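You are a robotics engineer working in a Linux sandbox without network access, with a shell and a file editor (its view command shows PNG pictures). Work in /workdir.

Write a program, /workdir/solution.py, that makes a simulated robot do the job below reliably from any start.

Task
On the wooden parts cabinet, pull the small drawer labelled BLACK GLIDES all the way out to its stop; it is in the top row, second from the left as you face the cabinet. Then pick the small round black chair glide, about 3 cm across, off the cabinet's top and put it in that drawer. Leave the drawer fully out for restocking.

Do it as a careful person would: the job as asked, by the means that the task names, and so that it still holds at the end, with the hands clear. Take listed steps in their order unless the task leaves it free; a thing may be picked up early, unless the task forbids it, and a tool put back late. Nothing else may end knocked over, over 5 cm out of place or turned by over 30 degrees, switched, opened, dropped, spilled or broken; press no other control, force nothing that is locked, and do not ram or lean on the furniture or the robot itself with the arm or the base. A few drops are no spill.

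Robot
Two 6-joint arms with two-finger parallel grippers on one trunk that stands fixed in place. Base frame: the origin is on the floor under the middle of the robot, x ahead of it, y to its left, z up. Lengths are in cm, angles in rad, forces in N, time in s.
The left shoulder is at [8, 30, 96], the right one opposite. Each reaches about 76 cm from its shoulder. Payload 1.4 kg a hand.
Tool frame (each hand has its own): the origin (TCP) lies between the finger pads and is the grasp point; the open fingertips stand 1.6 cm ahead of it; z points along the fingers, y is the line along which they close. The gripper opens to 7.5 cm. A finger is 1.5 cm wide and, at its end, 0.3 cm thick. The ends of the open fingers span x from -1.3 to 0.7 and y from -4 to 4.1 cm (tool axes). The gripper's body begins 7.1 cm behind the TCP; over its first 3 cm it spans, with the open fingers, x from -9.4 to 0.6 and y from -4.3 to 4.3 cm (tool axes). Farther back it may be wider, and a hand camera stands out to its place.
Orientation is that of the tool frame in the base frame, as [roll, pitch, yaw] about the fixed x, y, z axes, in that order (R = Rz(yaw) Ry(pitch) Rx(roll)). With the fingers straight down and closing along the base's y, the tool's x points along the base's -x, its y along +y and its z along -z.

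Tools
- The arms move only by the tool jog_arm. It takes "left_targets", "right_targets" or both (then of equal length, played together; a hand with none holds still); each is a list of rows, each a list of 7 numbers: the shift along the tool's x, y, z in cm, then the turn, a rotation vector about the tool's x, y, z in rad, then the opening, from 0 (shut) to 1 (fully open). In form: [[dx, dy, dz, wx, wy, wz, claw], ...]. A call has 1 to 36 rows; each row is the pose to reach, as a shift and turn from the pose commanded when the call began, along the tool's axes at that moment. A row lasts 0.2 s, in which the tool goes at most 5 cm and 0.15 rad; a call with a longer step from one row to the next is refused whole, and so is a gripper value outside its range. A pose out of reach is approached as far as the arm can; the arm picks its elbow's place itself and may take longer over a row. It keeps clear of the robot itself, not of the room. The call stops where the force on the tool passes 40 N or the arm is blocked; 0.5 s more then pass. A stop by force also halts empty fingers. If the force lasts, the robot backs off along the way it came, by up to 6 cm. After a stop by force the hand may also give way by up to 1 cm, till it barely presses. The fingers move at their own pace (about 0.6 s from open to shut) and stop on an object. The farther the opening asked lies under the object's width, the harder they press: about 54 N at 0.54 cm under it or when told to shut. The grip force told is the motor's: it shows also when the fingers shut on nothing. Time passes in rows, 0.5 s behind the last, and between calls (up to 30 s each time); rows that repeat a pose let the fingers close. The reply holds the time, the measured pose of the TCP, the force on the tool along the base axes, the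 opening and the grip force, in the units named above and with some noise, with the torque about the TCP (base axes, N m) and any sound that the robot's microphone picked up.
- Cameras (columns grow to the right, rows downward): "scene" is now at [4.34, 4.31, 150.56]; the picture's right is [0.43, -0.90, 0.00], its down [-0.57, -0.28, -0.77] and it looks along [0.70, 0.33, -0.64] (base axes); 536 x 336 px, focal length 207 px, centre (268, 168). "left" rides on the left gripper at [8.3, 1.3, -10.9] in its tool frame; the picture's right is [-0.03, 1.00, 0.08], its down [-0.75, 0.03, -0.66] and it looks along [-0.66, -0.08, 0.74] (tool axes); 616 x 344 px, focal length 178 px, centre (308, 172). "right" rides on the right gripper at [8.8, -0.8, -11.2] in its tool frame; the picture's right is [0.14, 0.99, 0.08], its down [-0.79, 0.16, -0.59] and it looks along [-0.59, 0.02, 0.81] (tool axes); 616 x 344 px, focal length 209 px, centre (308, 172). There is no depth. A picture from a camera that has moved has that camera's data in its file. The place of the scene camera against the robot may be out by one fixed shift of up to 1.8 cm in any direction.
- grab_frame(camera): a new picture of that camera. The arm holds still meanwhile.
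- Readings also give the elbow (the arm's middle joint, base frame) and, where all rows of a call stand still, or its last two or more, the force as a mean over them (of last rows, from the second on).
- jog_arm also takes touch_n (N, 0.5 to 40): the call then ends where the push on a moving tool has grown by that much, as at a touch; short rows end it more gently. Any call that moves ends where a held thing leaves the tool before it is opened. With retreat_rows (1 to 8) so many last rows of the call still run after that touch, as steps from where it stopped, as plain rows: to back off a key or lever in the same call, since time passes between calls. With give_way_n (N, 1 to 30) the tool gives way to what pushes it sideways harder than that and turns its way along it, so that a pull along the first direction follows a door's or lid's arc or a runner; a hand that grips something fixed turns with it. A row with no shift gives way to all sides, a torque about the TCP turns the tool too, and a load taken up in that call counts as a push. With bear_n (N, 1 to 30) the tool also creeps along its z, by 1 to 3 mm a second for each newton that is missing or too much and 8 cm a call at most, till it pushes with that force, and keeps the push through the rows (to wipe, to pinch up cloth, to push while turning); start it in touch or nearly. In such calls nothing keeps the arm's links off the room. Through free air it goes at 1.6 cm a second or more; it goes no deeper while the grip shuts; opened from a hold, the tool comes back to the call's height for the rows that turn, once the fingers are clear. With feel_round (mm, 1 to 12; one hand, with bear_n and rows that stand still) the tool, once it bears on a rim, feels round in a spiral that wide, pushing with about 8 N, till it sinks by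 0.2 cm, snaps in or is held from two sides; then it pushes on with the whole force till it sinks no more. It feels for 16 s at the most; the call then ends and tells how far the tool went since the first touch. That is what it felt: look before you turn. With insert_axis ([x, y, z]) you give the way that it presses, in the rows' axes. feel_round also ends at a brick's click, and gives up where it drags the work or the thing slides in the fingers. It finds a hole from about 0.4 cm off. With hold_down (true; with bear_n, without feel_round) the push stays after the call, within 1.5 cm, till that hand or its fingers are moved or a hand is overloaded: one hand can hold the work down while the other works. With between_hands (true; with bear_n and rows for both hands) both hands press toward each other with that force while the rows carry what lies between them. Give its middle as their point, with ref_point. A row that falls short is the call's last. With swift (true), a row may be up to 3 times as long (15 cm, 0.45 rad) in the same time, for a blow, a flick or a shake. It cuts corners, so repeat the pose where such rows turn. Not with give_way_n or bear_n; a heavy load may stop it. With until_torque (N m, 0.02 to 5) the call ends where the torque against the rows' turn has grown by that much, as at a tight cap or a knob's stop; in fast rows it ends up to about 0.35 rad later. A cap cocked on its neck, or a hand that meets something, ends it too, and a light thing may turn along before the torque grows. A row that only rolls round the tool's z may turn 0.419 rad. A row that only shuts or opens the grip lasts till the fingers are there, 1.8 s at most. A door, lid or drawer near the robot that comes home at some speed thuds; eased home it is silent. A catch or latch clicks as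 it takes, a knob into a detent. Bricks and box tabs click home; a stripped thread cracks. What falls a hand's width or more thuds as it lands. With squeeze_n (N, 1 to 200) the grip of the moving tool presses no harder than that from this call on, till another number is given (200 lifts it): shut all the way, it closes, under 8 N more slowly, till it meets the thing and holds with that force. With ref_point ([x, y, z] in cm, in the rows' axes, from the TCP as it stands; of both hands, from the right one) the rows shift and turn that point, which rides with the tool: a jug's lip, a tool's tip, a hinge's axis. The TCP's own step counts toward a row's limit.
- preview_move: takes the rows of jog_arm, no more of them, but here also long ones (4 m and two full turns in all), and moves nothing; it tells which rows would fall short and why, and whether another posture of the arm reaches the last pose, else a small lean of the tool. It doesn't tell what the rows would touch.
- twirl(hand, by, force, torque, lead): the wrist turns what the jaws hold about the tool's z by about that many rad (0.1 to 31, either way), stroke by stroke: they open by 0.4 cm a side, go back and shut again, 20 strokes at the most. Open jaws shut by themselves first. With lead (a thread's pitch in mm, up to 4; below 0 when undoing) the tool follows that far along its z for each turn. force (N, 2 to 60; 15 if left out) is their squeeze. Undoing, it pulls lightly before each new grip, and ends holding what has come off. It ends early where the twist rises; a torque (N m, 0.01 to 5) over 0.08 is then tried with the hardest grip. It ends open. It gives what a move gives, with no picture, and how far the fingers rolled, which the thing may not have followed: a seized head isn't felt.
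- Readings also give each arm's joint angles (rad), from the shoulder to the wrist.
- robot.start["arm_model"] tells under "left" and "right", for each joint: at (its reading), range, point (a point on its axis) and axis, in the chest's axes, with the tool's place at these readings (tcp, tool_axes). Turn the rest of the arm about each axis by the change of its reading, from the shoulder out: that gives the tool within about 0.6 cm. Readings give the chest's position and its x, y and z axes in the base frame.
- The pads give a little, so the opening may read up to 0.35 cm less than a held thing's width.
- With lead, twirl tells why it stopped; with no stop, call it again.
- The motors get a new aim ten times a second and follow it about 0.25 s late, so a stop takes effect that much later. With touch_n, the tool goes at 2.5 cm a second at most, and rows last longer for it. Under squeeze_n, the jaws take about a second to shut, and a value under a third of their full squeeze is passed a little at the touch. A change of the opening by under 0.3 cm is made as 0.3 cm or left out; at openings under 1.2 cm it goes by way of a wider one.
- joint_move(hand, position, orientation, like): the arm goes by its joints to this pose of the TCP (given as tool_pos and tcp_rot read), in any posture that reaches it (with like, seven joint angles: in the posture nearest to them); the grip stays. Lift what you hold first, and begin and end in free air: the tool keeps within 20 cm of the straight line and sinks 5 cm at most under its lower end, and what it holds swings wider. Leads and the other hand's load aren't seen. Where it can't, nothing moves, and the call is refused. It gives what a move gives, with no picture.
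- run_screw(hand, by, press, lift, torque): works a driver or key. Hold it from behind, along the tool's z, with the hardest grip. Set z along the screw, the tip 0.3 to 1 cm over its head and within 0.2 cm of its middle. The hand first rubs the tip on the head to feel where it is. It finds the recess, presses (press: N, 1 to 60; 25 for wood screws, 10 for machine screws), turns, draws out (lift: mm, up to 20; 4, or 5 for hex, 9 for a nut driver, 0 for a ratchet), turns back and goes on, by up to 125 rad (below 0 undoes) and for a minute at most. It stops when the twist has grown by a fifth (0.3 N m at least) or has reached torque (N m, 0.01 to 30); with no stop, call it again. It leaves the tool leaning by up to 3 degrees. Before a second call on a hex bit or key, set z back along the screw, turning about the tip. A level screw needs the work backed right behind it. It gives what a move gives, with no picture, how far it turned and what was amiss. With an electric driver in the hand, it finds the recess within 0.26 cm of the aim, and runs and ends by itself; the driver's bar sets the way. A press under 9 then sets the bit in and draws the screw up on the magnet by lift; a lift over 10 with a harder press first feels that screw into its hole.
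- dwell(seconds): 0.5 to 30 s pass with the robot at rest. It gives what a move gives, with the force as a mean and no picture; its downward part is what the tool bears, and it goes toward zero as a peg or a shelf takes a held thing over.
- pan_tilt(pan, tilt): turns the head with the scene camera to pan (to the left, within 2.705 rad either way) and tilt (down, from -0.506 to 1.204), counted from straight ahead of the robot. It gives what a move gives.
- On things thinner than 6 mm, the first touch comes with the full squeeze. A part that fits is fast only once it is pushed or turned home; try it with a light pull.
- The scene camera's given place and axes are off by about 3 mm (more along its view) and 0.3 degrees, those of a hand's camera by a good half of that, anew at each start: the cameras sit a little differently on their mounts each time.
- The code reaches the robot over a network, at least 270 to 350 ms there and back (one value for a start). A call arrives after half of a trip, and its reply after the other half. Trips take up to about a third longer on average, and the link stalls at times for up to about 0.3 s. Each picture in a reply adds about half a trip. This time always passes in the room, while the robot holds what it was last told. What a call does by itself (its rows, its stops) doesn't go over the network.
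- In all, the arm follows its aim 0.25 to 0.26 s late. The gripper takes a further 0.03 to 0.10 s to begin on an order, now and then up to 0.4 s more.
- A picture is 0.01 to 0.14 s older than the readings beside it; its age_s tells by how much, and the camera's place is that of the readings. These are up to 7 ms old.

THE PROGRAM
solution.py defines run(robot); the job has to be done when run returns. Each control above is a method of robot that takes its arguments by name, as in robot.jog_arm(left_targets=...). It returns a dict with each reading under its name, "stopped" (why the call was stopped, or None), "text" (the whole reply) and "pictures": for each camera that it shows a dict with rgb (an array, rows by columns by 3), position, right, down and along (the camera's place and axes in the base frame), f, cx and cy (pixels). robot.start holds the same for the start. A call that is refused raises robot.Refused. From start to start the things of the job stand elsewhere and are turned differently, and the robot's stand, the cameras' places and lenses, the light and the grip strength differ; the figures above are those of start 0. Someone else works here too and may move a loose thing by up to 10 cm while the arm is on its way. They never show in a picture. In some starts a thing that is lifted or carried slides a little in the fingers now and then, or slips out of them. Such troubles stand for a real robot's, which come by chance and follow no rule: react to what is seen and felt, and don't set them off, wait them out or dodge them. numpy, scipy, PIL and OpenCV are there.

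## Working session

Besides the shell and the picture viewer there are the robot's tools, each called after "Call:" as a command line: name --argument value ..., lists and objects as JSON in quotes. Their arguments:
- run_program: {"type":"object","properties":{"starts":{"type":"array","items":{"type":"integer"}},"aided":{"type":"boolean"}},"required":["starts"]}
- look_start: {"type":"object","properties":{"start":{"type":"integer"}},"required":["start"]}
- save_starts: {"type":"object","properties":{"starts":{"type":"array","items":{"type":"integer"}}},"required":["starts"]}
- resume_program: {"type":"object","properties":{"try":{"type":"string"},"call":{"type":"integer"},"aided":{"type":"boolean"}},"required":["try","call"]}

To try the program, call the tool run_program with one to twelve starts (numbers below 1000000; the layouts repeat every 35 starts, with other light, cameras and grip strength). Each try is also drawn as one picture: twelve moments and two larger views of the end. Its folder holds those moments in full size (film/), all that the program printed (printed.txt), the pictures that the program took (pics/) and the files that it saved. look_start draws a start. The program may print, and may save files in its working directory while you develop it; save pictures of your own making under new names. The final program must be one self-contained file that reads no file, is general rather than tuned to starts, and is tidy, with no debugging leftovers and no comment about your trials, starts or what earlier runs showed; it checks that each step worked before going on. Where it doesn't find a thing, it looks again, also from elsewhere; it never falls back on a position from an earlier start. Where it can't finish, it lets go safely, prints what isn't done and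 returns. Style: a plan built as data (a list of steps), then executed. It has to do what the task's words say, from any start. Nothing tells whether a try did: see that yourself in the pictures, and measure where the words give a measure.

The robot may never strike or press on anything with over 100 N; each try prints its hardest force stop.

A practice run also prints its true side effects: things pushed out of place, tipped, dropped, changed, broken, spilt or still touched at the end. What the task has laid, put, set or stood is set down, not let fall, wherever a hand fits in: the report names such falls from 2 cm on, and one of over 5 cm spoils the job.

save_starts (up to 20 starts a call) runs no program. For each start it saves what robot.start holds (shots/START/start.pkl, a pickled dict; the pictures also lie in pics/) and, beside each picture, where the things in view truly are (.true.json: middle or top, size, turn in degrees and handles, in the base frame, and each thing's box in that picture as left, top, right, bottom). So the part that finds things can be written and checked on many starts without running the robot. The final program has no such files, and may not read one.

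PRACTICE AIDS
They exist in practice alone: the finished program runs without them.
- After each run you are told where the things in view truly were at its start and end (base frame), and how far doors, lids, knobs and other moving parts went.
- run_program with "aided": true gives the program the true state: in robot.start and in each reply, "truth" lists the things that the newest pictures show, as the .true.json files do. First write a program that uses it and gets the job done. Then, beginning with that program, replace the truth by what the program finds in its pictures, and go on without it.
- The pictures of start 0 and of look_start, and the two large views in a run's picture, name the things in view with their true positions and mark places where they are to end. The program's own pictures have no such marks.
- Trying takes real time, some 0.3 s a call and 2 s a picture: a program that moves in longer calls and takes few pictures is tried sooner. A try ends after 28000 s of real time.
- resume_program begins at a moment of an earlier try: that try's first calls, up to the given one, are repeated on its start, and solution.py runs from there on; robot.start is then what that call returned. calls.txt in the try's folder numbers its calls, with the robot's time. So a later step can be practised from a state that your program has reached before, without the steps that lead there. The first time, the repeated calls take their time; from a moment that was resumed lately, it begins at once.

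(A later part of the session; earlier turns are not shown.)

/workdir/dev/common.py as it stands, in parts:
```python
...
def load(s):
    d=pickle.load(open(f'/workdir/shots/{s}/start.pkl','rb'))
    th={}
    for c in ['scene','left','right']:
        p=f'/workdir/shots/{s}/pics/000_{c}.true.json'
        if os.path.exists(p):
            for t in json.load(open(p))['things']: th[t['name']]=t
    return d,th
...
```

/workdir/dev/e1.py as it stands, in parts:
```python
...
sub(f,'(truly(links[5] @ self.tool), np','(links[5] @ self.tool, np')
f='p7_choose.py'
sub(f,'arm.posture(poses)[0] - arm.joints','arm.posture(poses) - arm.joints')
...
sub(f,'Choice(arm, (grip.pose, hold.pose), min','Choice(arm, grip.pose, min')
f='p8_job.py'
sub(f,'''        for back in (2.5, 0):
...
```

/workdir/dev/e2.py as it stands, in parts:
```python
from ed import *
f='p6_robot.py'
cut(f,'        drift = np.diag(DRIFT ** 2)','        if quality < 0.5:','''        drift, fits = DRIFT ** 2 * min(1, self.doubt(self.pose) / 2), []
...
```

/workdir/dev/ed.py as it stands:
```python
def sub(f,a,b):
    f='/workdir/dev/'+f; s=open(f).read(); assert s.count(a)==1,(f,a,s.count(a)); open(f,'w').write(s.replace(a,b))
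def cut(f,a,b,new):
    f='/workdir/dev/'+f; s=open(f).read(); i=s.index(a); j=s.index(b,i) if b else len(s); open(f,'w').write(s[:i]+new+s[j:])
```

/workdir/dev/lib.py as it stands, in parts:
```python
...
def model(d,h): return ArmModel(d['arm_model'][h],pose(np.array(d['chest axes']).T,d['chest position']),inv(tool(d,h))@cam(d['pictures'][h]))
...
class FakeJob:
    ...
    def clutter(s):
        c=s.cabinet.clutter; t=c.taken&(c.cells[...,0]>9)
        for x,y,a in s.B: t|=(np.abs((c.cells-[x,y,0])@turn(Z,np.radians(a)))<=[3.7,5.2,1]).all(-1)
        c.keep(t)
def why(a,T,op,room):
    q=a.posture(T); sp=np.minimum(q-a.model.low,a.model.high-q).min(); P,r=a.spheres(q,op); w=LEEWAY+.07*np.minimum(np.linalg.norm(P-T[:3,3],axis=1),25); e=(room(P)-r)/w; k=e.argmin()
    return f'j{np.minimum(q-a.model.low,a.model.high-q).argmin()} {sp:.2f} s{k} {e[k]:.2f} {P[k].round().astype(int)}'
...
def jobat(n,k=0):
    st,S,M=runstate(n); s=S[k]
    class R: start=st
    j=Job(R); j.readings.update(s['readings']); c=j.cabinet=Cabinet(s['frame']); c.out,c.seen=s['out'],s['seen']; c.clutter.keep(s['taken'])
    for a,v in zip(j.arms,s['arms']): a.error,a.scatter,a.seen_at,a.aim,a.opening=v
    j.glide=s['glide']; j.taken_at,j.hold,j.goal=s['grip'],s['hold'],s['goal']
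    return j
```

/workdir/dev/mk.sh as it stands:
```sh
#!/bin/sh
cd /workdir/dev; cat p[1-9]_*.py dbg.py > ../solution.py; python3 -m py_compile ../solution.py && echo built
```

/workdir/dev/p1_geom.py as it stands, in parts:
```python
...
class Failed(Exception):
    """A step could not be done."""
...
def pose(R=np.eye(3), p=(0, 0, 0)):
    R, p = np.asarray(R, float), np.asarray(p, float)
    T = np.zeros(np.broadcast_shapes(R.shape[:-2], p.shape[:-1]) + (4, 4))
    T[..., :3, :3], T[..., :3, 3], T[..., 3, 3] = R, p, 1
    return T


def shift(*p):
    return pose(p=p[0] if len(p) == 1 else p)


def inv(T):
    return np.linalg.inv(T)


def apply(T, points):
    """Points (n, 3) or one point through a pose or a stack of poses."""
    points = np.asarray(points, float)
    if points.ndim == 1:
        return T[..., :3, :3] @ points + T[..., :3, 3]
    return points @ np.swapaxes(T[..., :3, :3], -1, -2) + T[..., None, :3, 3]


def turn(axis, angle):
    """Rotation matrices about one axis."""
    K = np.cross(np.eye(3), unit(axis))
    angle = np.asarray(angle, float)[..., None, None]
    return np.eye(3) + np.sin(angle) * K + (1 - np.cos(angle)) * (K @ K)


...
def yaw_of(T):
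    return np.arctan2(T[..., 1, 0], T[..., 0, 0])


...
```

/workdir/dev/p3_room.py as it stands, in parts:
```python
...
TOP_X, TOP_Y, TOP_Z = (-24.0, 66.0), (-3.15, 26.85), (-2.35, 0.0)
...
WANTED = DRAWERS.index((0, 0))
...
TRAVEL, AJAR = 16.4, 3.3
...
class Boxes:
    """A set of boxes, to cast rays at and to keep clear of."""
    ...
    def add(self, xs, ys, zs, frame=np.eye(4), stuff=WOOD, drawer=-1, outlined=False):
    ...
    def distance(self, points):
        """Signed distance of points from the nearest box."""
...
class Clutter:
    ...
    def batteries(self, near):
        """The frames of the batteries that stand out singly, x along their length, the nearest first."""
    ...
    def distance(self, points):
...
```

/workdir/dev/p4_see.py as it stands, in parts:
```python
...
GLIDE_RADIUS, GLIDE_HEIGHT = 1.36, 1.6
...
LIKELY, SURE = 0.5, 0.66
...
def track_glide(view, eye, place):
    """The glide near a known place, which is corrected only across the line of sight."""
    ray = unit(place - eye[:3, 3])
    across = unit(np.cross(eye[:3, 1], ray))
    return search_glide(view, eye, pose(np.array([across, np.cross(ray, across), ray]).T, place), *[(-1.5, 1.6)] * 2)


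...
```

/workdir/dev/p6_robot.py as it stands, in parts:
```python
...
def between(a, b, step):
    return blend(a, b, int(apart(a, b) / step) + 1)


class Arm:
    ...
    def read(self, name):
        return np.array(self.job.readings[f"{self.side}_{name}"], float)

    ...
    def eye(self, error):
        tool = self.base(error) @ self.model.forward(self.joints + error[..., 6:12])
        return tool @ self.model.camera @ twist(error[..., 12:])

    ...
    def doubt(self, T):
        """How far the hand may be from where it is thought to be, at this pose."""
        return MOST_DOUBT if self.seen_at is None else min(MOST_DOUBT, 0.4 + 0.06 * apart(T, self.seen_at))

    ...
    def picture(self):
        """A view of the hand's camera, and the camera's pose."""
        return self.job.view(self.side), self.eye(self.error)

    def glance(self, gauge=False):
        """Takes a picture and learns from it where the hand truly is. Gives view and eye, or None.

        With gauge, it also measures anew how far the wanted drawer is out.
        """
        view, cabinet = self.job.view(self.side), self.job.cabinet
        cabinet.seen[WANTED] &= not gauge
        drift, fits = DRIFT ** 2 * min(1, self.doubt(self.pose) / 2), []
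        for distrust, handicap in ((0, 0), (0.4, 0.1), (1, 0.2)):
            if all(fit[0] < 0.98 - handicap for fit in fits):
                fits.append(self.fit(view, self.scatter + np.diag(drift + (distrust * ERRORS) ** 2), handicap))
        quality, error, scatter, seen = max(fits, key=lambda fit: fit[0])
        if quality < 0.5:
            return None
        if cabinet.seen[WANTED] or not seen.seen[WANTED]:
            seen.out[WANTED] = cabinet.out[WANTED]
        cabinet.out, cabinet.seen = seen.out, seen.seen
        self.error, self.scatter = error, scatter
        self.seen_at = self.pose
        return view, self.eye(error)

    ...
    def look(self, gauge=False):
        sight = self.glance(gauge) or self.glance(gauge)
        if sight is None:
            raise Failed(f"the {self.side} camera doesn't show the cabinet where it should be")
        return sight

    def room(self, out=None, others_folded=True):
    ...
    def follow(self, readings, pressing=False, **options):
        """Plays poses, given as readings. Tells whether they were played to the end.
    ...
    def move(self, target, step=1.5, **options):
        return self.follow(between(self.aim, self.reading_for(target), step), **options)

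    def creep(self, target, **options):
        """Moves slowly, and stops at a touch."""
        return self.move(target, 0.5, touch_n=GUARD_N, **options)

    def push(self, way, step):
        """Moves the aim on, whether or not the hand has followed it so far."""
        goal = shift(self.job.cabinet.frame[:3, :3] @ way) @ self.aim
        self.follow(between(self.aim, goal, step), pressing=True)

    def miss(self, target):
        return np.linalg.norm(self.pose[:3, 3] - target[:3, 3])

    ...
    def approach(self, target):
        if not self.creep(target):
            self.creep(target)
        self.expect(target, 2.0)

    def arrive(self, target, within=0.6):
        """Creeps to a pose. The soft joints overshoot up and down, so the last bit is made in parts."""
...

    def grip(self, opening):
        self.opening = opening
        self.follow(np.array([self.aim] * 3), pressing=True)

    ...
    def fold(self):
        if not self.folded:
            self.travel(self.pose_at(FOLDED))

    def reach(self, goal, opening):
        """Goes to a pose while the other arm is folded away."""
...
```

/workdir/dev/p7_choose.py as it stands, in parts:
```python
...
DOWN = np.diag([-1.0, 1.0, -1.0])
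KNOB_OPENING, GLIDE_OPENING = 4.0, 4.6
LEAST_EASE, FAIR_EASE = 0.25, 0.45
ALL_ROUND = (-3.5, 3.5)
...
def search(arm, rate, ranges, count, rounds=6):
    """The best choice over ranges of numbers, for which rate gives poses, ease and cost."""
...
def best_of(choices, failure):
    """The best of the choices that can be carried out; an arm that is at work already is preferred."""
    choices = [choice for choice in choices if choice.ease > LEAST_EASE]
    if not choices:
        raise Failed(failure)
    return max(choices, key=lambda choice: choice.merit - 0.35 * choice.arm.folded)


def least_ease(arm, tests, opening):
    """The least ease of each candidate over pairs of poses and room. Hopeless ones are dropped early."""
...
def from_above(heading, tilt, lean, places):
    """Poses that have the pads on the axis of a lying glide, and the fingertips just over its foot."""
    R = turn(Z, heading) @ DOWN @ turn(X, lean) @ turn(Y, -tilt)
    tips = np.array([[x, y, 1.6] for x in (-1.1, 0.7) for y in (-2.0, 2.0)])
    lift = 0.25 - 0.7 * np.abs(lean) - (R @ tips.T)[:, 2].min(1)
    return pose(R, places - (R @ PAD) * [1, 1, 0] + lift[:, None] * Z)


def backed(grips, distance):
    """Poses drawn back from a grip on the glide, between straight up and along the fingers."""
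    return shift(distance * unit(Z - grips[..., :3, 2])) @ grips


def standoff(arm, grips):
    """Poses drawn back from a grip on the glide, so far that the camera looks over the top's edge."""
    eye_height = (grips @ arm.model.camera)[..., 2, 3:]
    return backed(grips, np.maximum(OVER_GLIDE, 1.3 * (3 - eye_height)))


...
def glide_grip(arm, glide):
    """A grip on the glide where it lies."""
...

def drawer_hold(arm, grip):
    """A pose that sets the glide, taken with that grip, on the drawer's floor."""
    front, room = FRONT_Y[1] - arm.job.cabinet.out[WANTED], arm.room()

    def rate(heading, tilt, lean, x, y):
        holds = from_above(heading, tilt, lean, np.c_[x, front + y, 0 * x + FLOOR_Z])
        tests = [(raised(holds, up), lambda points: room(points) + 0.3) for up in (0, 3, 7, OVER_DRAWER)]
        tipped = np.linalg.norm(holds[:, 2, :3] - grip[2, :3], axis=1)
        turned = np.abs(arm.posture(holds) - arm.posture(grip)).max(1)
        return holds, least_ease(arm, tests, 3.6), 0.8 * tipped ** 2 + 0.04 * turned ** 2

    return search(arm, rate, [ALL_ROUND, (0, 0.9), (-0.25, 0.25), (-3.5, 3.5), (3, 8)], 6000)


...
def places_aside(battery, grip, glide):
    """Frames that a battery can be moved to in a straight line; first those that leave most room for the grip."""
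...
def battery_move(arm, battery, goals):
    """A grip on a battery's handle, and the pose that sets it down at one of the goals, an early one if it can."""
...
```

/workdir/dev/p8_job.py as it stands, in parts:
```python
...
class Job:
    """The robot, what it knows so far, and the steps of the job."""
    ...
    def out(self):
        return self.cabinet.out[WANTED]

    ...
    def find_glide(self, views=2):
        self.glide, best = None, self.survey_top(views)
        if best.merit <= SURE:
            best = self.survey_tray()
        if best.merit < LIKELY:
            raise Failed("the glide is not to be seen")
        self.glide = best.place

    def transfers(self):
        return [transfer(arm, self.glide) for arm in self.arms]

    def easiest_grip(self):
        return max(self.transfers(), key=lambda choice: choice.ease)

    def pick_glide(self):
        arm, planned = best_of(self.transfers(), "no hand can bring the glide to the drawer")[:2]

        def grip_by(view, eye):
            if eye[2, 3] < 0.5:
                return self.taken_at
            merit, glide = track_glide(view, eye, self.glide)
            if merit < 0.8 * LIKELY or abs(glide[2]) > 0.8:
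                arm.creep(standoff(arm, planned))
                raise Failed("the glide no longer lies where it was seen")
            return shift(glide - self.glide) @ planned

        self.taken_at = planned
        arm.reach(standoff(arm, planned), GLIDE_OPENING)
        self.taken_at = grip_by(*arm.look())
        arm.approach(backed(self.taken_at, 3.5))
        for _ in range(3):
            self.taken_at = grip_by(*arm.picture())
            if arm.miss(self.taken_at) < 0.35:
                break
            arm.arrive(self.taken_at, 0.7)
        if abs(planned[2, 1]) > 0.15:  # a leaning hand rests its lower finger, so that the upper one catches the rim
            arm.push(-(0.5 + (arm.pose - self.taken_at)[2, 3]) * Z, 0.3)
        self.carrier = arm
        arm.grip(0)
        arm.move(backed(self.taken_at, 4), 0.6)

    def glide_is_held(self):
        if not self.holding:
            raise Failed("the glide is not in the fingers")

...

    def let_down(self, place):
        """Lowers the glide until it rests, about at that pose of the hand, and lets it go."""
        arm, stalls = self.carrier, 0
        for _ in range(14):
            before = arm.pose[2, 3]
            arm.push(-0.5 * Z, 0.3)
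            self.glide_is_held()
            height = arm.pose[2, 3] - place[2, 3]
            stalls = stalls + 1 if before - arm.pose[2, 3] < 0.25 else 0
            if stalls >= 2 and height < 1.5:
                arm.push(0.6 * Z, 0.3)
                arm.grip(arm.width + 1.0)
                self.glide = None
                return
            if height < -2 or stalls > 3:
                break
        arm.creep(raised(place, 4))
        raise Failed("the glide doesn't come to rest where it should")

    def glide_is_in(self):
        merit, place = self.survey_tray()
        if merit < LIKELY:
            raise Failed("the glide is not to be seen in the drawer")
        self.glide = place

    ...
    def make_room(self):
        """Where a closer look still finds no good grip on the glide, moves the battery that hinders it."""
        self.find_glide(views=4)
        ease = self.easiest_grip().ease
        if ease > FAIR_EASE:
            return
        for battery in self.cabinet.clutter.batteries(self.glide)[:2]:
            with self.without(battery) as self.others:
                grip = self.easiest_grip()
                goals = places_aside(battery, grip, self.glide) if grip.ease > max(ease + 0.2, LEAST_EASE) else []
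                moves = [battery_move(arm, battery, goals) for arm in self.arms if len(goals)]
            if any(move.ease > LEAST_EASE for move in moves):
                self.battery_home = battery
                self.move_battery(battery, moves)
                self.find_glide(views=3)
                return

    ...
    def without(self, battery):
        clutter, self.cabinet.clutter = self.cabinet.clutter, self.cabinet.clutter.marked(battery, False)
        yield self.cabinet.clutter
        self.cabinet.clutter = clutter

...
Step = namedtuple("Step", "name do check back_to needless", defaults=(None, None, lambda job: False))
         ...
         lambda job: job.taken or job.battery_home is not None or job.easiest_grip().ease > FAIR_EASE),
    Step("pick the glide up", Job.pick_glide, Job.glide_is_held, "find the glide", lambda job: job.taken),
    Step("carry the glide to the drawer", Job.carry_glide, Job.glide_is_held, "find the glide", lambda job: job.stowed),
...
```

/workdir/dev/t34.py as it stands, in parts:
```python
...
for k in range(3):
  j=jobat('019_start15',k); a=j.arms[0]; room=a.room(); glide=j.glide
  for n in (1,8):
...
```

```bash
cd /workdir/dev; python3 - <<'E'
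from ed import *
sub('p6_robot.py','''        sight = self.glance(gauge) or self.glance(gauge)
        if sight is None:
            raise Failed(f"the {self.side} camera doesn't show the cabinet where it should be")
        return sight
''','''        """Like glance, but it fails unless this picture, or one from close by, tells where the hand is."""
        sight = self.glance(gauge) or self.glance(gauge)
        if sight is None and self.doubt(self.pose) > 0.8:
            raise Failed(f"the {self.side} camera doesn't show the cabinet where it should be")
        return sight or self.picture()
''')
sub('p6_robot.py',"if quality < 0.5:","if quality < 0.45:")
E
cat > t33.py <<'E'
from lib import *
from multiprocessing import Pool
def prep(s):
    f=FakeJob(s); f.fold(); f.clutter(); j=Job.__new__(Job); j.__dict__.update(f.__dict__)
    for a in j.arms: a.job=j
    j.cabinet.out[WANTED]=TRAVEL; j.cabinet.seen[:]=True; return j
def one(s):
    j=prep(s); r=np.random.default_rng(s); c=j.cabinet.clutter; bad=[]
    if j.g is None: return f'{s} no glide',[]
    o=f'{s}'
    for k in range(7):
        while True:
            g=j.g[:3]*[1,1,0]+(k>0)*r.uniform(5,10)*turn(Z,r.uniform(0,7))[:,0]
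            if k==0 or -22<g[0] and -1<g[1]<25 and c.distance(g[None]+Z)[0]>1.5: break
        j.glide=g; e=j.easiest_grip().ease
        if e<FAIR_EASE:
            o+=f' | {k}: {e:.1f} {g[:2].round().astype(int)} d{min(np.linalg.norm(apply(j.cabinet.frame,g)[:2]-a.model.point[0][:2]) for a in j.arms):.0f}'; e2=e
            for b in c.batteries(g)[:2]:
                with j.without(b):
                    grip=j.easiest_grip(); goals=places_aside(b,grip,g) if grip.ease>LEAST_EASE else []
                    m=max([battery_move(a,b,goals).ease for a in j.arms if len(goals)],default=-9); o+=f' B{grip.ease:.1f},{m:.1f}'; e2=max(e2,min(grip.ease,m))
            bad.append((s,g,e,e2))
    return o,bad
if __name__=='__main__':
  B=[]
  with Pool(2) as p:
    for o,b in p.imap(one,range(35)):
        B+=b
        if b or 'no' in o: print(o,flush=True)
  pickle.dump(B,open('hard.pkl','wb')); print(len(B),sum(b[3]<LEAST_EASE for b in B))
E
time python3 t33.py
```

```text
1 | 1: -0.4 [-5 12] d60 B1.2,1.5
2 | 1: 0.1 [-3 10] d69
3 | 4: -0.9 [-7 14] d66 B0.7,1.5
10 | 5: -0.3 [ 0 14] d65 B1.0,-2.2 | 6: -0.2 [-3 12] d61 B1.2,-2.1
12 | 1: -1.0 [-14  12] d76 | 2: -2.1 [-16  13] d79 | 3: -0.7 [-10  12] d73 | 6: -2.1 [-17  11] d79
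15 no glide
18 no glide
19 no glide
23 | 6: 0.1 [-14  19] d54 B1.2,-2.1
25 | 4: -0.5 [-5 14] d60 B1.2,0.7
28 | 1: 0.1 [-7 19] d69 B0.3,1.5 | 3: -0.3 [-7 21] d70 B-0.2,-9.0 | 4: -0.9 [-10  14] d63 B1.2,1.5 | 5: -0.3 [-7 22] d70 B-0.3,-9.0
31 | 4: -0.7 [-20  11] d72 B1.2,1.5
34 | 2: 0.1 [-7  8] d60 B1.2,1.5
17 10
real	6m34.961s
user	12m46.791s
sys	0m5.006s
```

```bash
cd /workdir/dev; python3 - <<'E'
from ed import *
sub('p7_choose.py','''def drawer_hold(arm, grip):''','''def glide_slide(arm, glide):
    """Poses of the shut fingertips on the glide, where it lies and where it is easier to grip."""
    room, top = arm.room(), Boxes().add(TOP_X, TOP_Y, (-99, 99))

    def rate(heading, slant, roll, bearing, length, grip_heading, grip_tilt):
        R, way = turn(Z, heading) @ DOWN @ turn(Y, -slant) @ turn(Z, roll), turn(Z, bearing)[:, :, 0]
        tip = [-0.2, 0, 1.6] - np.outer(np.clip(4 * R[:, 2, 0], -0.8, 0.8), X)
        start = pose(R, glide - 0.5 * way + GLIDE_HEIGHT * Z) @ shift(-tip)
        track = np.linspace(0.25, 1, 4)[:, None, None] * way * length[:, None]
        end, grips = shift(track[-1]) @ start, from_above(grip_heading, grip_tilt, 0, glide + track[-1])
        passed = start, standoff(start), end, shift(track[1]) @ start, standoff(end)
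        free = np.minimum(arm.job.cabinet.clutter.distance(glide + track + Z), -top.distance(glide + track) - 1.5)
        ease = np.min([least_ease(arm, [(poses, room) for poses in passed], 0), free.min(0) - GLIDE_RADIUS,
                       least_ease(arm, [(grips, room), (standoff(grips), room)], GLIDE_OPENING)], 0)
        return np.stack([start, end], 1), ease, 0.03 * length

    ranges = [ALL_ROUND, (0, 1.3), ALL_ROUND, ALL_ROUND, (2, 9), ALL_ROUND, (0, 1.3)]
    return search(arm, rate, ranges, 20000, 12)


def drawer_hold(arm, grip):''')
import re
for f in ('p7_choose.py','p8_job.py'):
    s=open(f).read(); open(f,'w').write(s.replace('standoff(arm, ','standoff('))
E
cat > t36.py <<'E'
from lib import *
j=jobat('019_start15',0); g=np.array([-11.9,17,0]); j.glide=g; a=j.arms[0]
def rep():
    for k in range(3):
        c=glide_grip(a,g); t=time.time(); d=glide_slide(a,g)
        print(f'grip {c.ease:.2f} lean {c.pose[2,1]:.2f}',why(a,c.pose,4.6,a.room()),f'| slide {d.ease:.2f}',(d.pose[1]-d.pose[0])[:2,3].round(1),d.pose[0][:3,2].round(2),d.pose[0][:3,1].round(2),why(a,d.pose[0],0,a.room()),round(time.time()-t,1))
rep()
b=j.cabinet.clutter.batteries(g)[0]; print(b[:2,3],yaw_of(b))
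with j.without(b): rep()
E
python3 t36.py
```

```text
Traceback (most recent call last):
  File "/workdir/dev/t36.py", line 7, in <module>
    rep()
    ~~~^^
  File "/workdir/dev/t36.py", line 5, in rep
    c=glide_grip(a,g); t=time.time(); d=glide_slide(a,g)
  File "/workdir/dev/p7_choose.py", line 119, in glide_grip
    return search(arm, rate, [ALL_ROUND, (-0.4, 1.5), (-0.25, 0.25)], 6000)
  File "/workdir/dev/p7_choose.py", line 23, in search
    poses, ease, cost = rate(*tries.T)
                        ~~~~^^^^^^^^^^
  File "/workdir/dev/p7_choose.py", line 116, in rate
    tests = [(poses, room) for poses in (grips, backed(grips, 3), standoff(grips))]
                                                                  ~~~~~~~~^^^^^^^
  File "/workdir/dev/p7_choose.py", line 101, in standoff
    eye_height = (grips @ arm.model.camera)[..., 2, 3:]
                          ^^^
NameError: name 'arm' is not defined. Did you mean: 'Arm'?
```

```bash
cd /workdir/dev; sed -i 's/standoff(/standoff(arm, /g' p7_choose.py p8_job.py; python3 t36.py
```

```text
grip -0.68 lean 0.01 j2 0.02 s107 -0.68 [-23  10  -1] | slide 0.58 [-7.3 -0.8] [ 0.67  0.69 -0.28] [-0.45  0.08 -0.89] j2 0.17 s111 0.58 [-15   2   2] 0.8
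grip -0.65 lean 0.02 j2 0.06 s108 -0.65 [-23   9  -1] | slide 0.52 [-7.7 -1. ] [ 0.63  0.7  -0.32] [-0.54  0.09 -0.84] j2 0.13 s111 0.52 [-15   2   2] 0.9
grip -0.66 lean 0.00 j2 0.13 s107 -0.66 [-23  10  -1] | slide 0.57 [-7.5 -1.1] [ 0.68  0.68 -0.27] [-0.43  0.07 -0.9 ] j2 0.14 s111 0.60 [-15   2   2] 0.9
[-10.09553051   7.60466576] 1.347319693923933
grip -0.09 lean -0.23 j2 0.00 s111 -0.09 [-10   1   1] | slide 1.24 [-0.8 -6. ] [ 0.07  0.89 -0.45] [-0.47  0.43  0.78] j2 0.53 s111 1.61 [-20   4   4] 1.2
grip -0.02 lean 0.25 j2 0.01 s111 -0.02 [-19   3   1] | slide 1.21 [-4.4 -2.5] [ 0.1   0.81 -0.58] [0.05 0.57 0.82] j2 0.43 s48 2.74 [-11  17   2] 1.1
grip -0.03 lean -0.25 j2 0.02 s111 -0.03 [-11   1   1] | slide 1.22 [-5.  -2.9] [ 0.44  0.75 -0.5 ] [0.12 0.5  0.86] j5 0.46 s80 2.66 [-15   8   4] 1.1
```

```bash
cd /workdir/dev; cat > t37.py <<'E'
from t33 import *
def one(x):
    s,g,e,e2=x; j=prep(s); j.glide=g; f=lambda:max(glide_slide(a,g).ease for a in j.arms)
    o=f'{s} {g[:2].round()} {e:.1f} {e2:.1f} slide {f():.1f}'
    for b in j.cabinet.clutter.batteries(g)[:1]:
        with j.without(b): o+=f' without {f():.1f} b{b[:2,3].round()} {np.degrees(yaw_of(b)):.0f} sh'+str([apply(inv(j.cabinet.frame),a.model.point[0])[:2].round().tolist() for a in j.arms])
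    return o
with Pool(2) as p:
    for o in p.imap(one,pickle.load(open('hard.pkl','rb'))): print(o)
E
python3 t37.py
```

```text
1 [-5. 12.] -0.4 1.2 slide 1.2 without 1.2 b[ 1. 11.] 57 sh[[-36.0, -39.0], [10.0, -77.0]]
2 [-3. 10.] 0.1 0.1 slide 1.2
3 [-7. 14.] -0.9 0.7 slide 1.2 without 1.2 b[-6.  6.] 61 sh[[-34.0, -46.0], [26.0, -48.0]]
10 [ 0. 14.] -0.3 -0.3 slide 1.2 without 1.2 b[-1.  5.] 132 sh[[-56.0, -18.0], [-11.0, -58.0]]
10 [-3. 12.] -0.2 -0.2 slide 1.2 without 1.2 b[-1.  5.] 132 sh[[-56.0, -18.0], [-11.0, -58.0]]
12 [-14.  12.] -1.0 -1.0 slide -0.7
12 [-16.  13.] -2.1 -2.1 slide -2.1
12 [-10.  12.] -0.7 -0.7 slide -0.0
12 [-17.  11.] -2.1 -2.1 slide -2.1
23 [-14.  19.] 0.1 0.1 slide 1.2 without 1.2 b[-11.  10.] 85 sh[[-58.0, -12.0], [-62.0, -72.0]]
25 [-5. 14.] -0.5 0.7 slide 1.2 without 1.2 b[-4.  6.] 92 sh[[-52.0, -23.0], [-7.0, -63.0]]
28 [-7. 19.] 0.1 0.3 slide 0.7 without 1.2 b[-11.   6.] 82 sh[[-50.0, -34.0], [-11.0, -81.0]]
28 [-7. 21.] -0.3 -0.3 slide 0.5 without 1.2 b[-11.   6.] 82 sh[[-50.0, -34.0], [-11.0, -81.0]]
28 [-10.  14.] -0.9 1.2 slide 1.2 without 1.2 b[-11.   6.] 82 sh[[-50.0, -34.0], [-11.0, -81.0]]
28 [-7. 22.] -0.3 -0.3 slide 0.5 without 1.2 b[-11.   6.] 82 sh[[-50.0, -34.0], [-11.0, -81.0]]
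31 [-20.  11.] -0.7 1.2 slide 1.2 without 1.2 b[1. 1.] 96 sh[[-37.0, -59.0], [22.0, -53.0]]
34 [-7.  8.] 0.1 1.2 slide 1.2 without 1.2 b[-0.  7.] 58 sh[[-37.0, -46.0], [23.0, -44.0]]
```

```bash
cd /workdir/dev; cp -r . /tmp/dev_pre_slide 2>/dev/null; python3 - <<'E'
from ed import *
cut('p8_job.py','    def pick_glide(self):','    def glide_is_held','''    def close_in(self, arm, planned, opening):
        """Brings the hand to a pose that was planned for the glide, and gives it as the camera has corrected it."""
        def corrected(view, eye):
            if eye[2, 3] < 0.5:
                return goal
            merit, glide = track_glide(view, eye, self.glide)
            if merit < 0.8 * LIKELY or abs(glide[2]) > 0.8:
                arm.creep(standoff(arm, planned))
                raise Failed("the glide no longer lies where it was seen")
            return shift(glide - self.glide) @ planned

        goal = planned
        arm.reach(standoff(arm, planned), opening)
        goal = corrected(*arm.look())
        arm.approach(backed(goal, 3.5))
        for _ in range(3):
            goal = corrected(*arm.picture())
            if arm.miss(goal) < 0.35:
                break
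            arm.arrive(goal, 0.7)
        return goal

    def slide_glide(self):
        """Draws the glide under the fingertips to where it is easier to grip."""
        arm, (start, end) = best_of(self.slides(), "no hand can get at the glide")[:2]
        self.close_in(arm, shift(Z) @ start, 0)
        try:
            arm.settle(start)
            arm.push((end - start)[:3, 3], 0.25)
        finally:
            arm.creep(shift(2 * Z) @ arm.pose)
            arm.creep(standoff(arm, shift(-2 * Z) @ arm.pose))

    def glide_is_handy(self):
        self.find_glide()
        best_of(self.transfers(), "the glide still lies where no hand can grip it")

    def pick_glide(self):
        arm, grip = best_of(self.transfers(), "no hand can bring the glide to the drawer")[:2]
        self.taken_at = self.close_in(arm, grip, GLIDE_OPENING)
        if abs(grip[2, 1]) > 0.15:  # a leaning hand rests its lower finger, so that the upper one catches the rim
            arm.push(-(0.5 + (arm.pose - self.taken_at)[2, 3]) * Z, 0.3)
        self.carrier = arm
        arm.grip(0)
        arm.move(backed(self.taken_at, 4), 0.6)

''')
sub('p8_job.py','''    def easiest_grip(self):''','''    def slides(self):
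        return [glide_slide(arm, self.glide) for arm in self.arms]

    def easiest_grip(self):''')
sub('p8_job.py','''        if ease > FAIR_EASE:
''','''        if max(ease, *[slide.ease for slide in self.slides()]) > FAIR_EASE:
''')
sub('p8_job.py','''    Step("pick the glide up"''','''    Step("draw the glide within reach", Job.slide_glide, Job.glide_is_handy, "find the glide",
         lambda job: job.taken or job.easiest_grip().ease > FAIR_EASE),
    Step("pick the glide up"''')
cut('p8_job.py','    def let_down(self, place):','    def glide_is_in','''    def let_down(self, place):
        """Lowers the glide until it rests, about at that pose of the hand, and lets it go."""
        arm = self.carrier
        arm.settle(place)
        self.glide_is_held()
        arm.push(0.6 * Z, 0.3)
        arm.grip(arm.width + 1.0)
        self.glide = None

''')
sub('p6_robot.py','''    def grip(self, opening):''','''    def settle(self, place):
        """Lowers the hand until it rests on something, which should be about at the height of that pose."""
        stalls = 0
        for _ in range(14):
            before = self.pose[2, 3]
            self.push(-0.5 * Z, 0.3)
            height = self.pose[2, 3] - place[2, 3]
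            stalls = stalls + 1 if before - self.pose[2, 3] < 0.25 else 0
            if stalls >= 2 and height < 1.5:
                return
            if height < -2 or stalls > 3:
                break
        self.creep(shift(4 * Z) @ place)
        raise Failed(f"the {self.side} hand doesn't come to rest where it should")

    def grip(self, opening):''')
E
awk '/== set the/{s=1} /glide_is_in/{s=0} s' ../runs/025_start28/log.txt | cut -c7-100 | head -30
```

```text
 == set the glide down in it set_glide_down
 LOOK 12 l q 0.78 0.64 d [0.04,-0.02,0.04] [0,-0.1,0] dq [-2.7,0.1,2.6] out 16.4
   jog l 5 T [0.54,-8.68,2.54] lag [-0.1,0.2,0.5] F [2,0,3] w 2.69 
 LOOK 13 l q 0.84 0.67 d [0.03,-0.03,-0.01] [0,-0,-0] dq [-2.7,0.1,2.6] out 16.4
   jog l 16 T [0.9,-8.2,-4.77] lag [0.2,-0.1,0.8] F [1,-0,2] w 2.69 
   jog l 2  [0.82,-8.19,-5.4] lag [0.1,-0,0.6] F [-2,-1,0] w 2.69 
   jog l 2  [0.89,-8.12,-5.77] lag [0.2,0,0.8] F [4,2,2] w 2.69 
   jog l 2  [0.89,-8.11,-6.23] lag [0.2,0,0.8] F [-0,-1,3] w 2.69 
   jog l 2  [0.84,-8.1,-6.76] lag [0.2,0.1,0.8] F [1,0,2] w 2.69 
   jog l 2  [0.82,-8.13,-7.33] lag [0.1,0,0.7] F [-2,-2,1] w 2.69 
   jog l 2  [0.89,-8.08,-7.71] lag [0.2,0.1,0.8] F [1,-1,3] w 2.69 
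   jog l 2  [0.98,-8.07,-7.97] lag [0.3,0.1,1] F [-1,-1,2] w 2.69 
   jog l 2  [1.17,-7.94,-7.99] lag [0.5,0.2,1.5] F [2,1,4] w 2.69 
   jog l 2  [1.29,-7.87,-8.05] lag [0.6,0.3,2] F [-0,-0,5] w 2.69 
   jog l 3  [1.35,-7.92,-8.05] lag [0.7,0.2,1.4] F [-8,-5,1] w 2.69 
   jog l 3  [1.2,-7.98,-8.3] lag [0.5,0.2,1.1] F [-4,-3,2] w 3.67 
   jog l 11 T [0.5,-8.44,-5.44] lag [-0.1,-0.2,-1.2] F [-6,-3,-4] w 3.67 
   jog l 9  [0.57,-8.7,3.93] lag [-0,0.3,-0.2] F [-7,-4,-3] w 3.67 
```

```bash
cd /workdir/dev; python3 - <<'E'
from ed import *
sub('p6_robot.py',"        self.follow(between(self.aim, goal, step), pressing=True)","        return self.follow(between(self.aim, goal, step), pressing=True)")
sub('p6_robot.py','''            self.push(-0.5 * Z, 0.3)
            height''','''            played = self.push(-0.5 * Z, 0.3)
            height''')
sub('p6_robot.py',"if height < -2 or stalls > 3:","if height < -2 or stalls > 3 or not played:")
sub('p8_job.py','''    def close_in(self''','''    def easiest_slide(self):
        return max(self.slides(), key=lambda choice: choice.ease)

    def lies_well(self):
        ease = self.easiest_grip().ease
        return ease > FAIR_EASE or ease > self.easiest_slide().ease

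    def close_in(self''')
sub('p8_job.py',"if max(ease, *[slide.ease for slide in self.slides()]) > FAIR_EASE:","if max(ease, self.easiest_slide().ease) > FAIR_EASE:")
sub('p8_job.py','''         lambda job: job.taken or job.easiest_grip().ease > FAIR_EASE),''','''         lambda job: job.taken or job.lies_well()),''')
E
./mk.sh
```

```text
built
```

Call:
run_program --starts '[15,50,85]'

```text
start 15: the program ran to its end; ended at 897 s after 287 calls; force stops 0; side effects: none; picture: runs/026_start15/film.png
truly, at the start (base frame, cm): black glides drawer middle [64.9, -0.1, 88.0], slid to 0.0 (shut 0.0, open 16.4); speaker battery middle [60.9, 10.7, 101.2], turned -104.0 degrees; white glides drawer middle [66.1, 13.9, 88.0], slid to 0.0 (shut 0.0, open 16.4); grey glides drawer middle [62.5, -28.0, 88.0], slid to 0.0 (shut 0.0, open 16.4); beech plugs ten drawer middle [66.1, 13.9, 79.5], slid to 0.0 (shut 0.0, open 16.4); beige glides drawer middle [61.4, -41.9, 88.0], slid to 0.0 (shut 0.0, open 16.4); beech plugs sixteen drawer middle [62.5, -28.0, 79.5], slid to 0.0 (shut 0.0, open 16.4); beech knobs twenty-five drawer middle [59.6, -27.7, 71.0], slid to 3.0 (shut 0.0, open 16.4); beech keys sixty drawer middle [63.5, 14.1, 71.0], slid to 2.56 (shut 0.0, open 16.4); beech keys forty drawer middle [61.4, -41.9, 79.5], slid to 0.0 (shut 0.0, open 16.4); speaker battery middle [60.0, -17.2, 101.2], turned -95.0 degrees; brown glides drawer middle [61.1, -13.8, 88.0], slid to 2.65 (shut 0.0, open 16.4); beech knobs thirty drawer middle [58.6, -41.7, 71.0], slid to 2.78 (shut 0.0, open 16.4); twenty-five millimetre beech knob middle [60.5, -27.8, 70.4], turned -100.0 degrees; battery charger middle [60.6, -48.0, 99.0], turned -95.0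 degrees; six millimetre beech shim middle [58.2, 14.6, 60.8], turned -97.0 degrees
truly, at the end (base frame, cm): black glides drawer middle [48.6, 1.3, 88.0], slid to 16.4 (shut 0.0, open 16.4); felt glide middle [44.4, 0.7, 86.8], turned 161.0 degrees; cab a top [49.6, 1.2, 86.0], turned -95.0 degrees; speaker battery middle [60.0, -17.2, 101.2], turned -95.0 degrees
truly, parts that move: black glides drawer slides from 0 (shut) to 164 (open) mm: 0 at the start, 0 to 164 on the way, 164 at the end; white glides drawer slides from 0 (shut) to 164 (open) mm: 0 at the start, 0 to 0 on the way, 0 at the end; grey glides drawer slides from 0 (shut) to 164 (open) mm: 0 at the start, 0 to 0 on the way, 0 at the end; beech plugs ten drawer slides from 0 (shut) to 164 (open) mm: 0 at the start, 0 to 0 on the way, 0 at the end; beige glides drawer slides from 0 (shut) to 164 (open) mm: 0 at the start, 0 to 0 on the way, 0 at the end; beech plugs sixteen drawer slides from 0 (shut) to 164 (open) mm: 0 at the start, 0 to 0 on the way, 0 at the end; beech knobs twenty-five drawer slides from 0 (shut) to 164 (open) mm: 30 at the start, 30 to 30 on the way, 30 at the end; beech keys sixty drawer slides from 0 (shut) to 164 (open) mm: 25.6 at the start, 25.6 to 25.6 on the way, 25.6 at the end
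draw the glide within reach: the left hand was held up 0.9 cm from its aim
draw the glide within reach: the glide no longer lies where it was seen
draw the glide within reach: the glide no longer lies where it was seen
draw the glide within reach: the glide no longer lies where it was seen
draw the glide within reach: the glide no longer lies where it was seen
draw the glide within reach: the glide no longer lies where it was seen
Done: the glide lies in the drawer, and the drawer is fully out.

start 50: the program ran to its end; ended at 1328 s after 421 calls; force stops 0; side effects: battery was pushed out of place; picture: runs/026_start50/film.png
truly, at the start (base frame, cm): black glides drawer middle [64.9, -0.1, 88.0], slid to 0.0 (shut 0.0, open 16.4); felt glide middle [70.6, 11.5, 96.9], turned -171.0 degrees; twenty-five millimetre beech knob middle [54.7, -27.3, 70.4], turned -98.0 degrees; speaker battery middle [60.9, 10.7, 101.2], turned -104.0 degrees; white glides drawer middle [66.1, 13.9, 88.0], slid to 0.0 (shut 0.0, open 16.4); grey glides drawer middle [62.5, -28.0, 88.0], slid to 0.0 (shut 0.0, open 16.4); beech plugs ten drawer middle [66.1, 13.9, 79.5], slid to 0.0 (shut 0.0, open 16.4); beige glides drawer middle [61.4, -41.9, 88.0], slid to 0.0 (shut 0.0, open 16.4); beech plugs sixteen drawer middle [62.5, -28.0, 79.5], slid to 0.0 (shut 0.0, open 16.4); beech knobs twenty-five drawer middle [59.6, -27.7, 71.0], slid to 3.0 (shut 0.0, open 16.4); beech keys forty drawer middle [61.4, -41.9, 79.5], slid to 0.0 (shut 0.0, open 16.4); speaker battery middle [60.0, -17.2, 101.2], turned -95.0 degrees; beech keys sixty drawer middle [63.5, 14.1, 71.0], slid to 2.56 (shut 0.0, open 16.4); brown glides drawer middle [61.1, -13.8, 88.0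], slid to 2.65 (shut 0.0, open 16.4); beech knobs thirty drawer middle [58.6, -41.7, 71.0], slid to 2.78 (shut 0.0, open 16.4); twenty-five millimetre beech knob middle [60.5, -27.8, 70.4], turned -100.0 degrees
truly, at the end (base frame, cm): black glides drawer middle [48.6, 1.3, 88.0], slid to 16.4 (shut 0.0, open 16.4); felt glide middle [68.2, 11.9, 96.9], turned -169.0 degrees; cab a top [49.6, 1.2, 86.0], turned -95.0 degrees; speaker battery middle [60.9, 10.7, 101.2], turned -104.0 degrees; white glides drawer middle [66.1, 13.9, 88.0], slid to 0.0 (shut 0.0, open 16.4); speaker battery middle [61.1, -4.3, 101.2], turned -92.0 degrees; beech plugs ten drawer middle [66.1, 13.9, 79.5], slid to 0.0 (shut 0.0, open 16.4)
truly, parts that move: black glides drawer slides from 0 (shut) to 164 (open) mm: 0 at the start, 0 to 164 on the way, 164 at the end; white glides drawer slides from 0 (shut) to 164 (open) mm: 0 at the start, 0 to 0 on the way, 0 at the end; grey glides drawer slides from 0 (shut) to 164 (open) mm: 0 at the start, 0 to 0 on the way, 0 at the end; beech plugs ten drawer slides from 0 (shut) to 164 (open) mm: 0 at the start, 0 to 0 on the way, 0 at the end; beige glides drawer slides from 0 (shut) to 164 (open) mm: 0 at the start, 0 to 0 on the way, 0 at the end; beech plugs sixteen drawer slides from 0 (shut) to 164 (open) mm: 0 at the start, 0 to 0 on the way, 0 at the end; beech knobs twenty-five drawer slides from 0 (shut) to 164 (open) mm: 30 at the start, 30 to 30 on the way, 30 at the end; beech keys forty drawer slides from 0 (shut) to 164 (open) mm: 0 at the start, 0 to 0 on the way, 0 at the end
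draw the glide within reach: the glide still lies where no hand can grip it
draw the glide within reach: the glide no longer lies where it was seen
draw the glide within reach: the glide no longer lies where it was seen
draw the glide within reach: the glide still lies where no hand can grip it
draw the glide within reach: the glide no longer lies where it was seen
draw the glide within reach: the glide is not to be seen
draw the glide within reach: the glide no longer lies where it was seen
find the glide: the glide is not to be seen
find the glide: the glide is not to be seen
draw the glide within reach: no hand can get at the glide
Not done: draw the glide within reach; pick the glide up; carry the glide to the drawer; set the glide down in it; put back what was moved; leave the drawer fully out; take the hands away.
The arms stay where they are: the battery that was moved is not to be seen

start 85: the program ran to its end; ended at 1506 s after 481 calls; force stops 0; side effects: none; picture: runs/026_start85/film.png
truly, at the start (base frame, cm): black glides drawer middle [64.9, -0.1, 88.0], slid to 0.0 (shut 0.0, open 16.4); twenty-five millimetre beech knob middle [54.7, -27.3, 70.4], turned -98.0 degrees; speaker battery middle [60.9, 10.7, 101.2], turned -104.0 degrees; white glides drawer middle [66.1, 13.9, 88.0], slid to 0.0 (shut 0.0, open 16.4); grey glides drawer middle [62.5, -28.0, 88.0], slid to 0.0 (shut 0.0, open 16.4); beech plugs ten drawer middle [66.1, 13.9, 79.5], slid to 0.0 (shut 0.0, open 16.4); beige glides drawer middle [61.4, -41.9, 88.0], slid to 0.0 (shut 0.0, open 16.4); beech plugs sixteen drawer middle [62.5, -28.0, 79.5], slid to 0.0 (shut 0.0, open 16.4); sixty millimetre beech tenon key middle [59.5, 12.0, 69.5],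 turned -8.0 degrees; beech knobs twenty-five drawer middle [59.6, -27.7, 71.0], slid to 3.0 (shut 0.0, open 16.4); speaker battery middle [60.0, -17.2, 101.2], turned -95.0 degrees; beech keys forty drawer middle [61.4, -41.9, 79.5], slid to 0.0 (shut 0.0, open 16.4); beech keys sixty drawer middle [63.5, 14.1, 71.0], slid to 2.56 (shut 0.0, open 16.4); brown glides drawer middle [61.1, -13.8, 88.0], slid to 2.65 (shut 0.0, open 16.4); twenty-five millimetre beech knob middle [60.5, -27.8, 70.4], turned -100.0 degrees; beech knobs thirty drawer middle [58.6, -41.7, 71.0], slid to 2.78 (shut 0.0, open 16.4)
truly, at the end (base frame, cm): black glides drawer middle [48.6, 1.3, 88.0], slid to 16.4 (shut 0.0, open 16.4); felt glide middle [45.0, -0.5, 86.8], turned 156.0 degrees; cab a top [49.6, 1.2, 86.0], turned -95.0 degrees; speaker battery middle [60.0, -17.2, 101.2], turned -95.0 degrees
truly, parts that move: black glides drawer slides from 0 (shut) to 164 (open) mm: 0 at the start, 0 to 164 on the way, 164 at the end; white glides drawer slides from 0 (shut) to 164 (open) mm: 0 at the start, 0 to 0 on the way, 0 at the end; grey glides drawer slides from 0 (shut) to 164 (open) mm: 0 at the start, 0 to 0 on the way, 0 at the end; beech plugs ten drawer slides from 0 (shut) to 164 (open) mm: 0 at the start, 0 to 0 on the way, 0 at the end; beige glides drawer slides from 0 (shut) to 164 (open) mm: 0 at the start, 0 to 0 on the way, 0 at the end; beech plugs sixteen drawer slides from 0 (shut) to 164 (open) mm: 0 at the start, 0 to 0 on the way, 0 at the end; beech knobs twenty-five drawer slides from 0 (shut) to 164 (open) mm: 30 at the start, 30 to 30 on the way, 30 at the end; beech keys forty drawer slides from 0 (shut) to 164 (open) mm: 0 at the start, 0 to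 0 on the way, 0 at the end
draw the glide within reach: the glide still lies where no hand can grip it
pick the glide up: no hand can bring the glide to the drawer
draw the glide within reach: the left hand was held up 0.9 cm from its aim
draw the glide within reach: the glide still lies where no hand can grip it
draw the glide within reach: the left hand doesn't come to rest where it should
draw the glide within reach: the left hand was held up 1.0 cm from its aim
draw the glide within reach: the left hand was held up 0.9 cm from its aim
draw the glide within reach: the left hand doesn't come to rest where it should
pick the glide up: no hand can bring the glide to the drawer
Done: the glide lies in the drawer, and the drawer is fully out.
```

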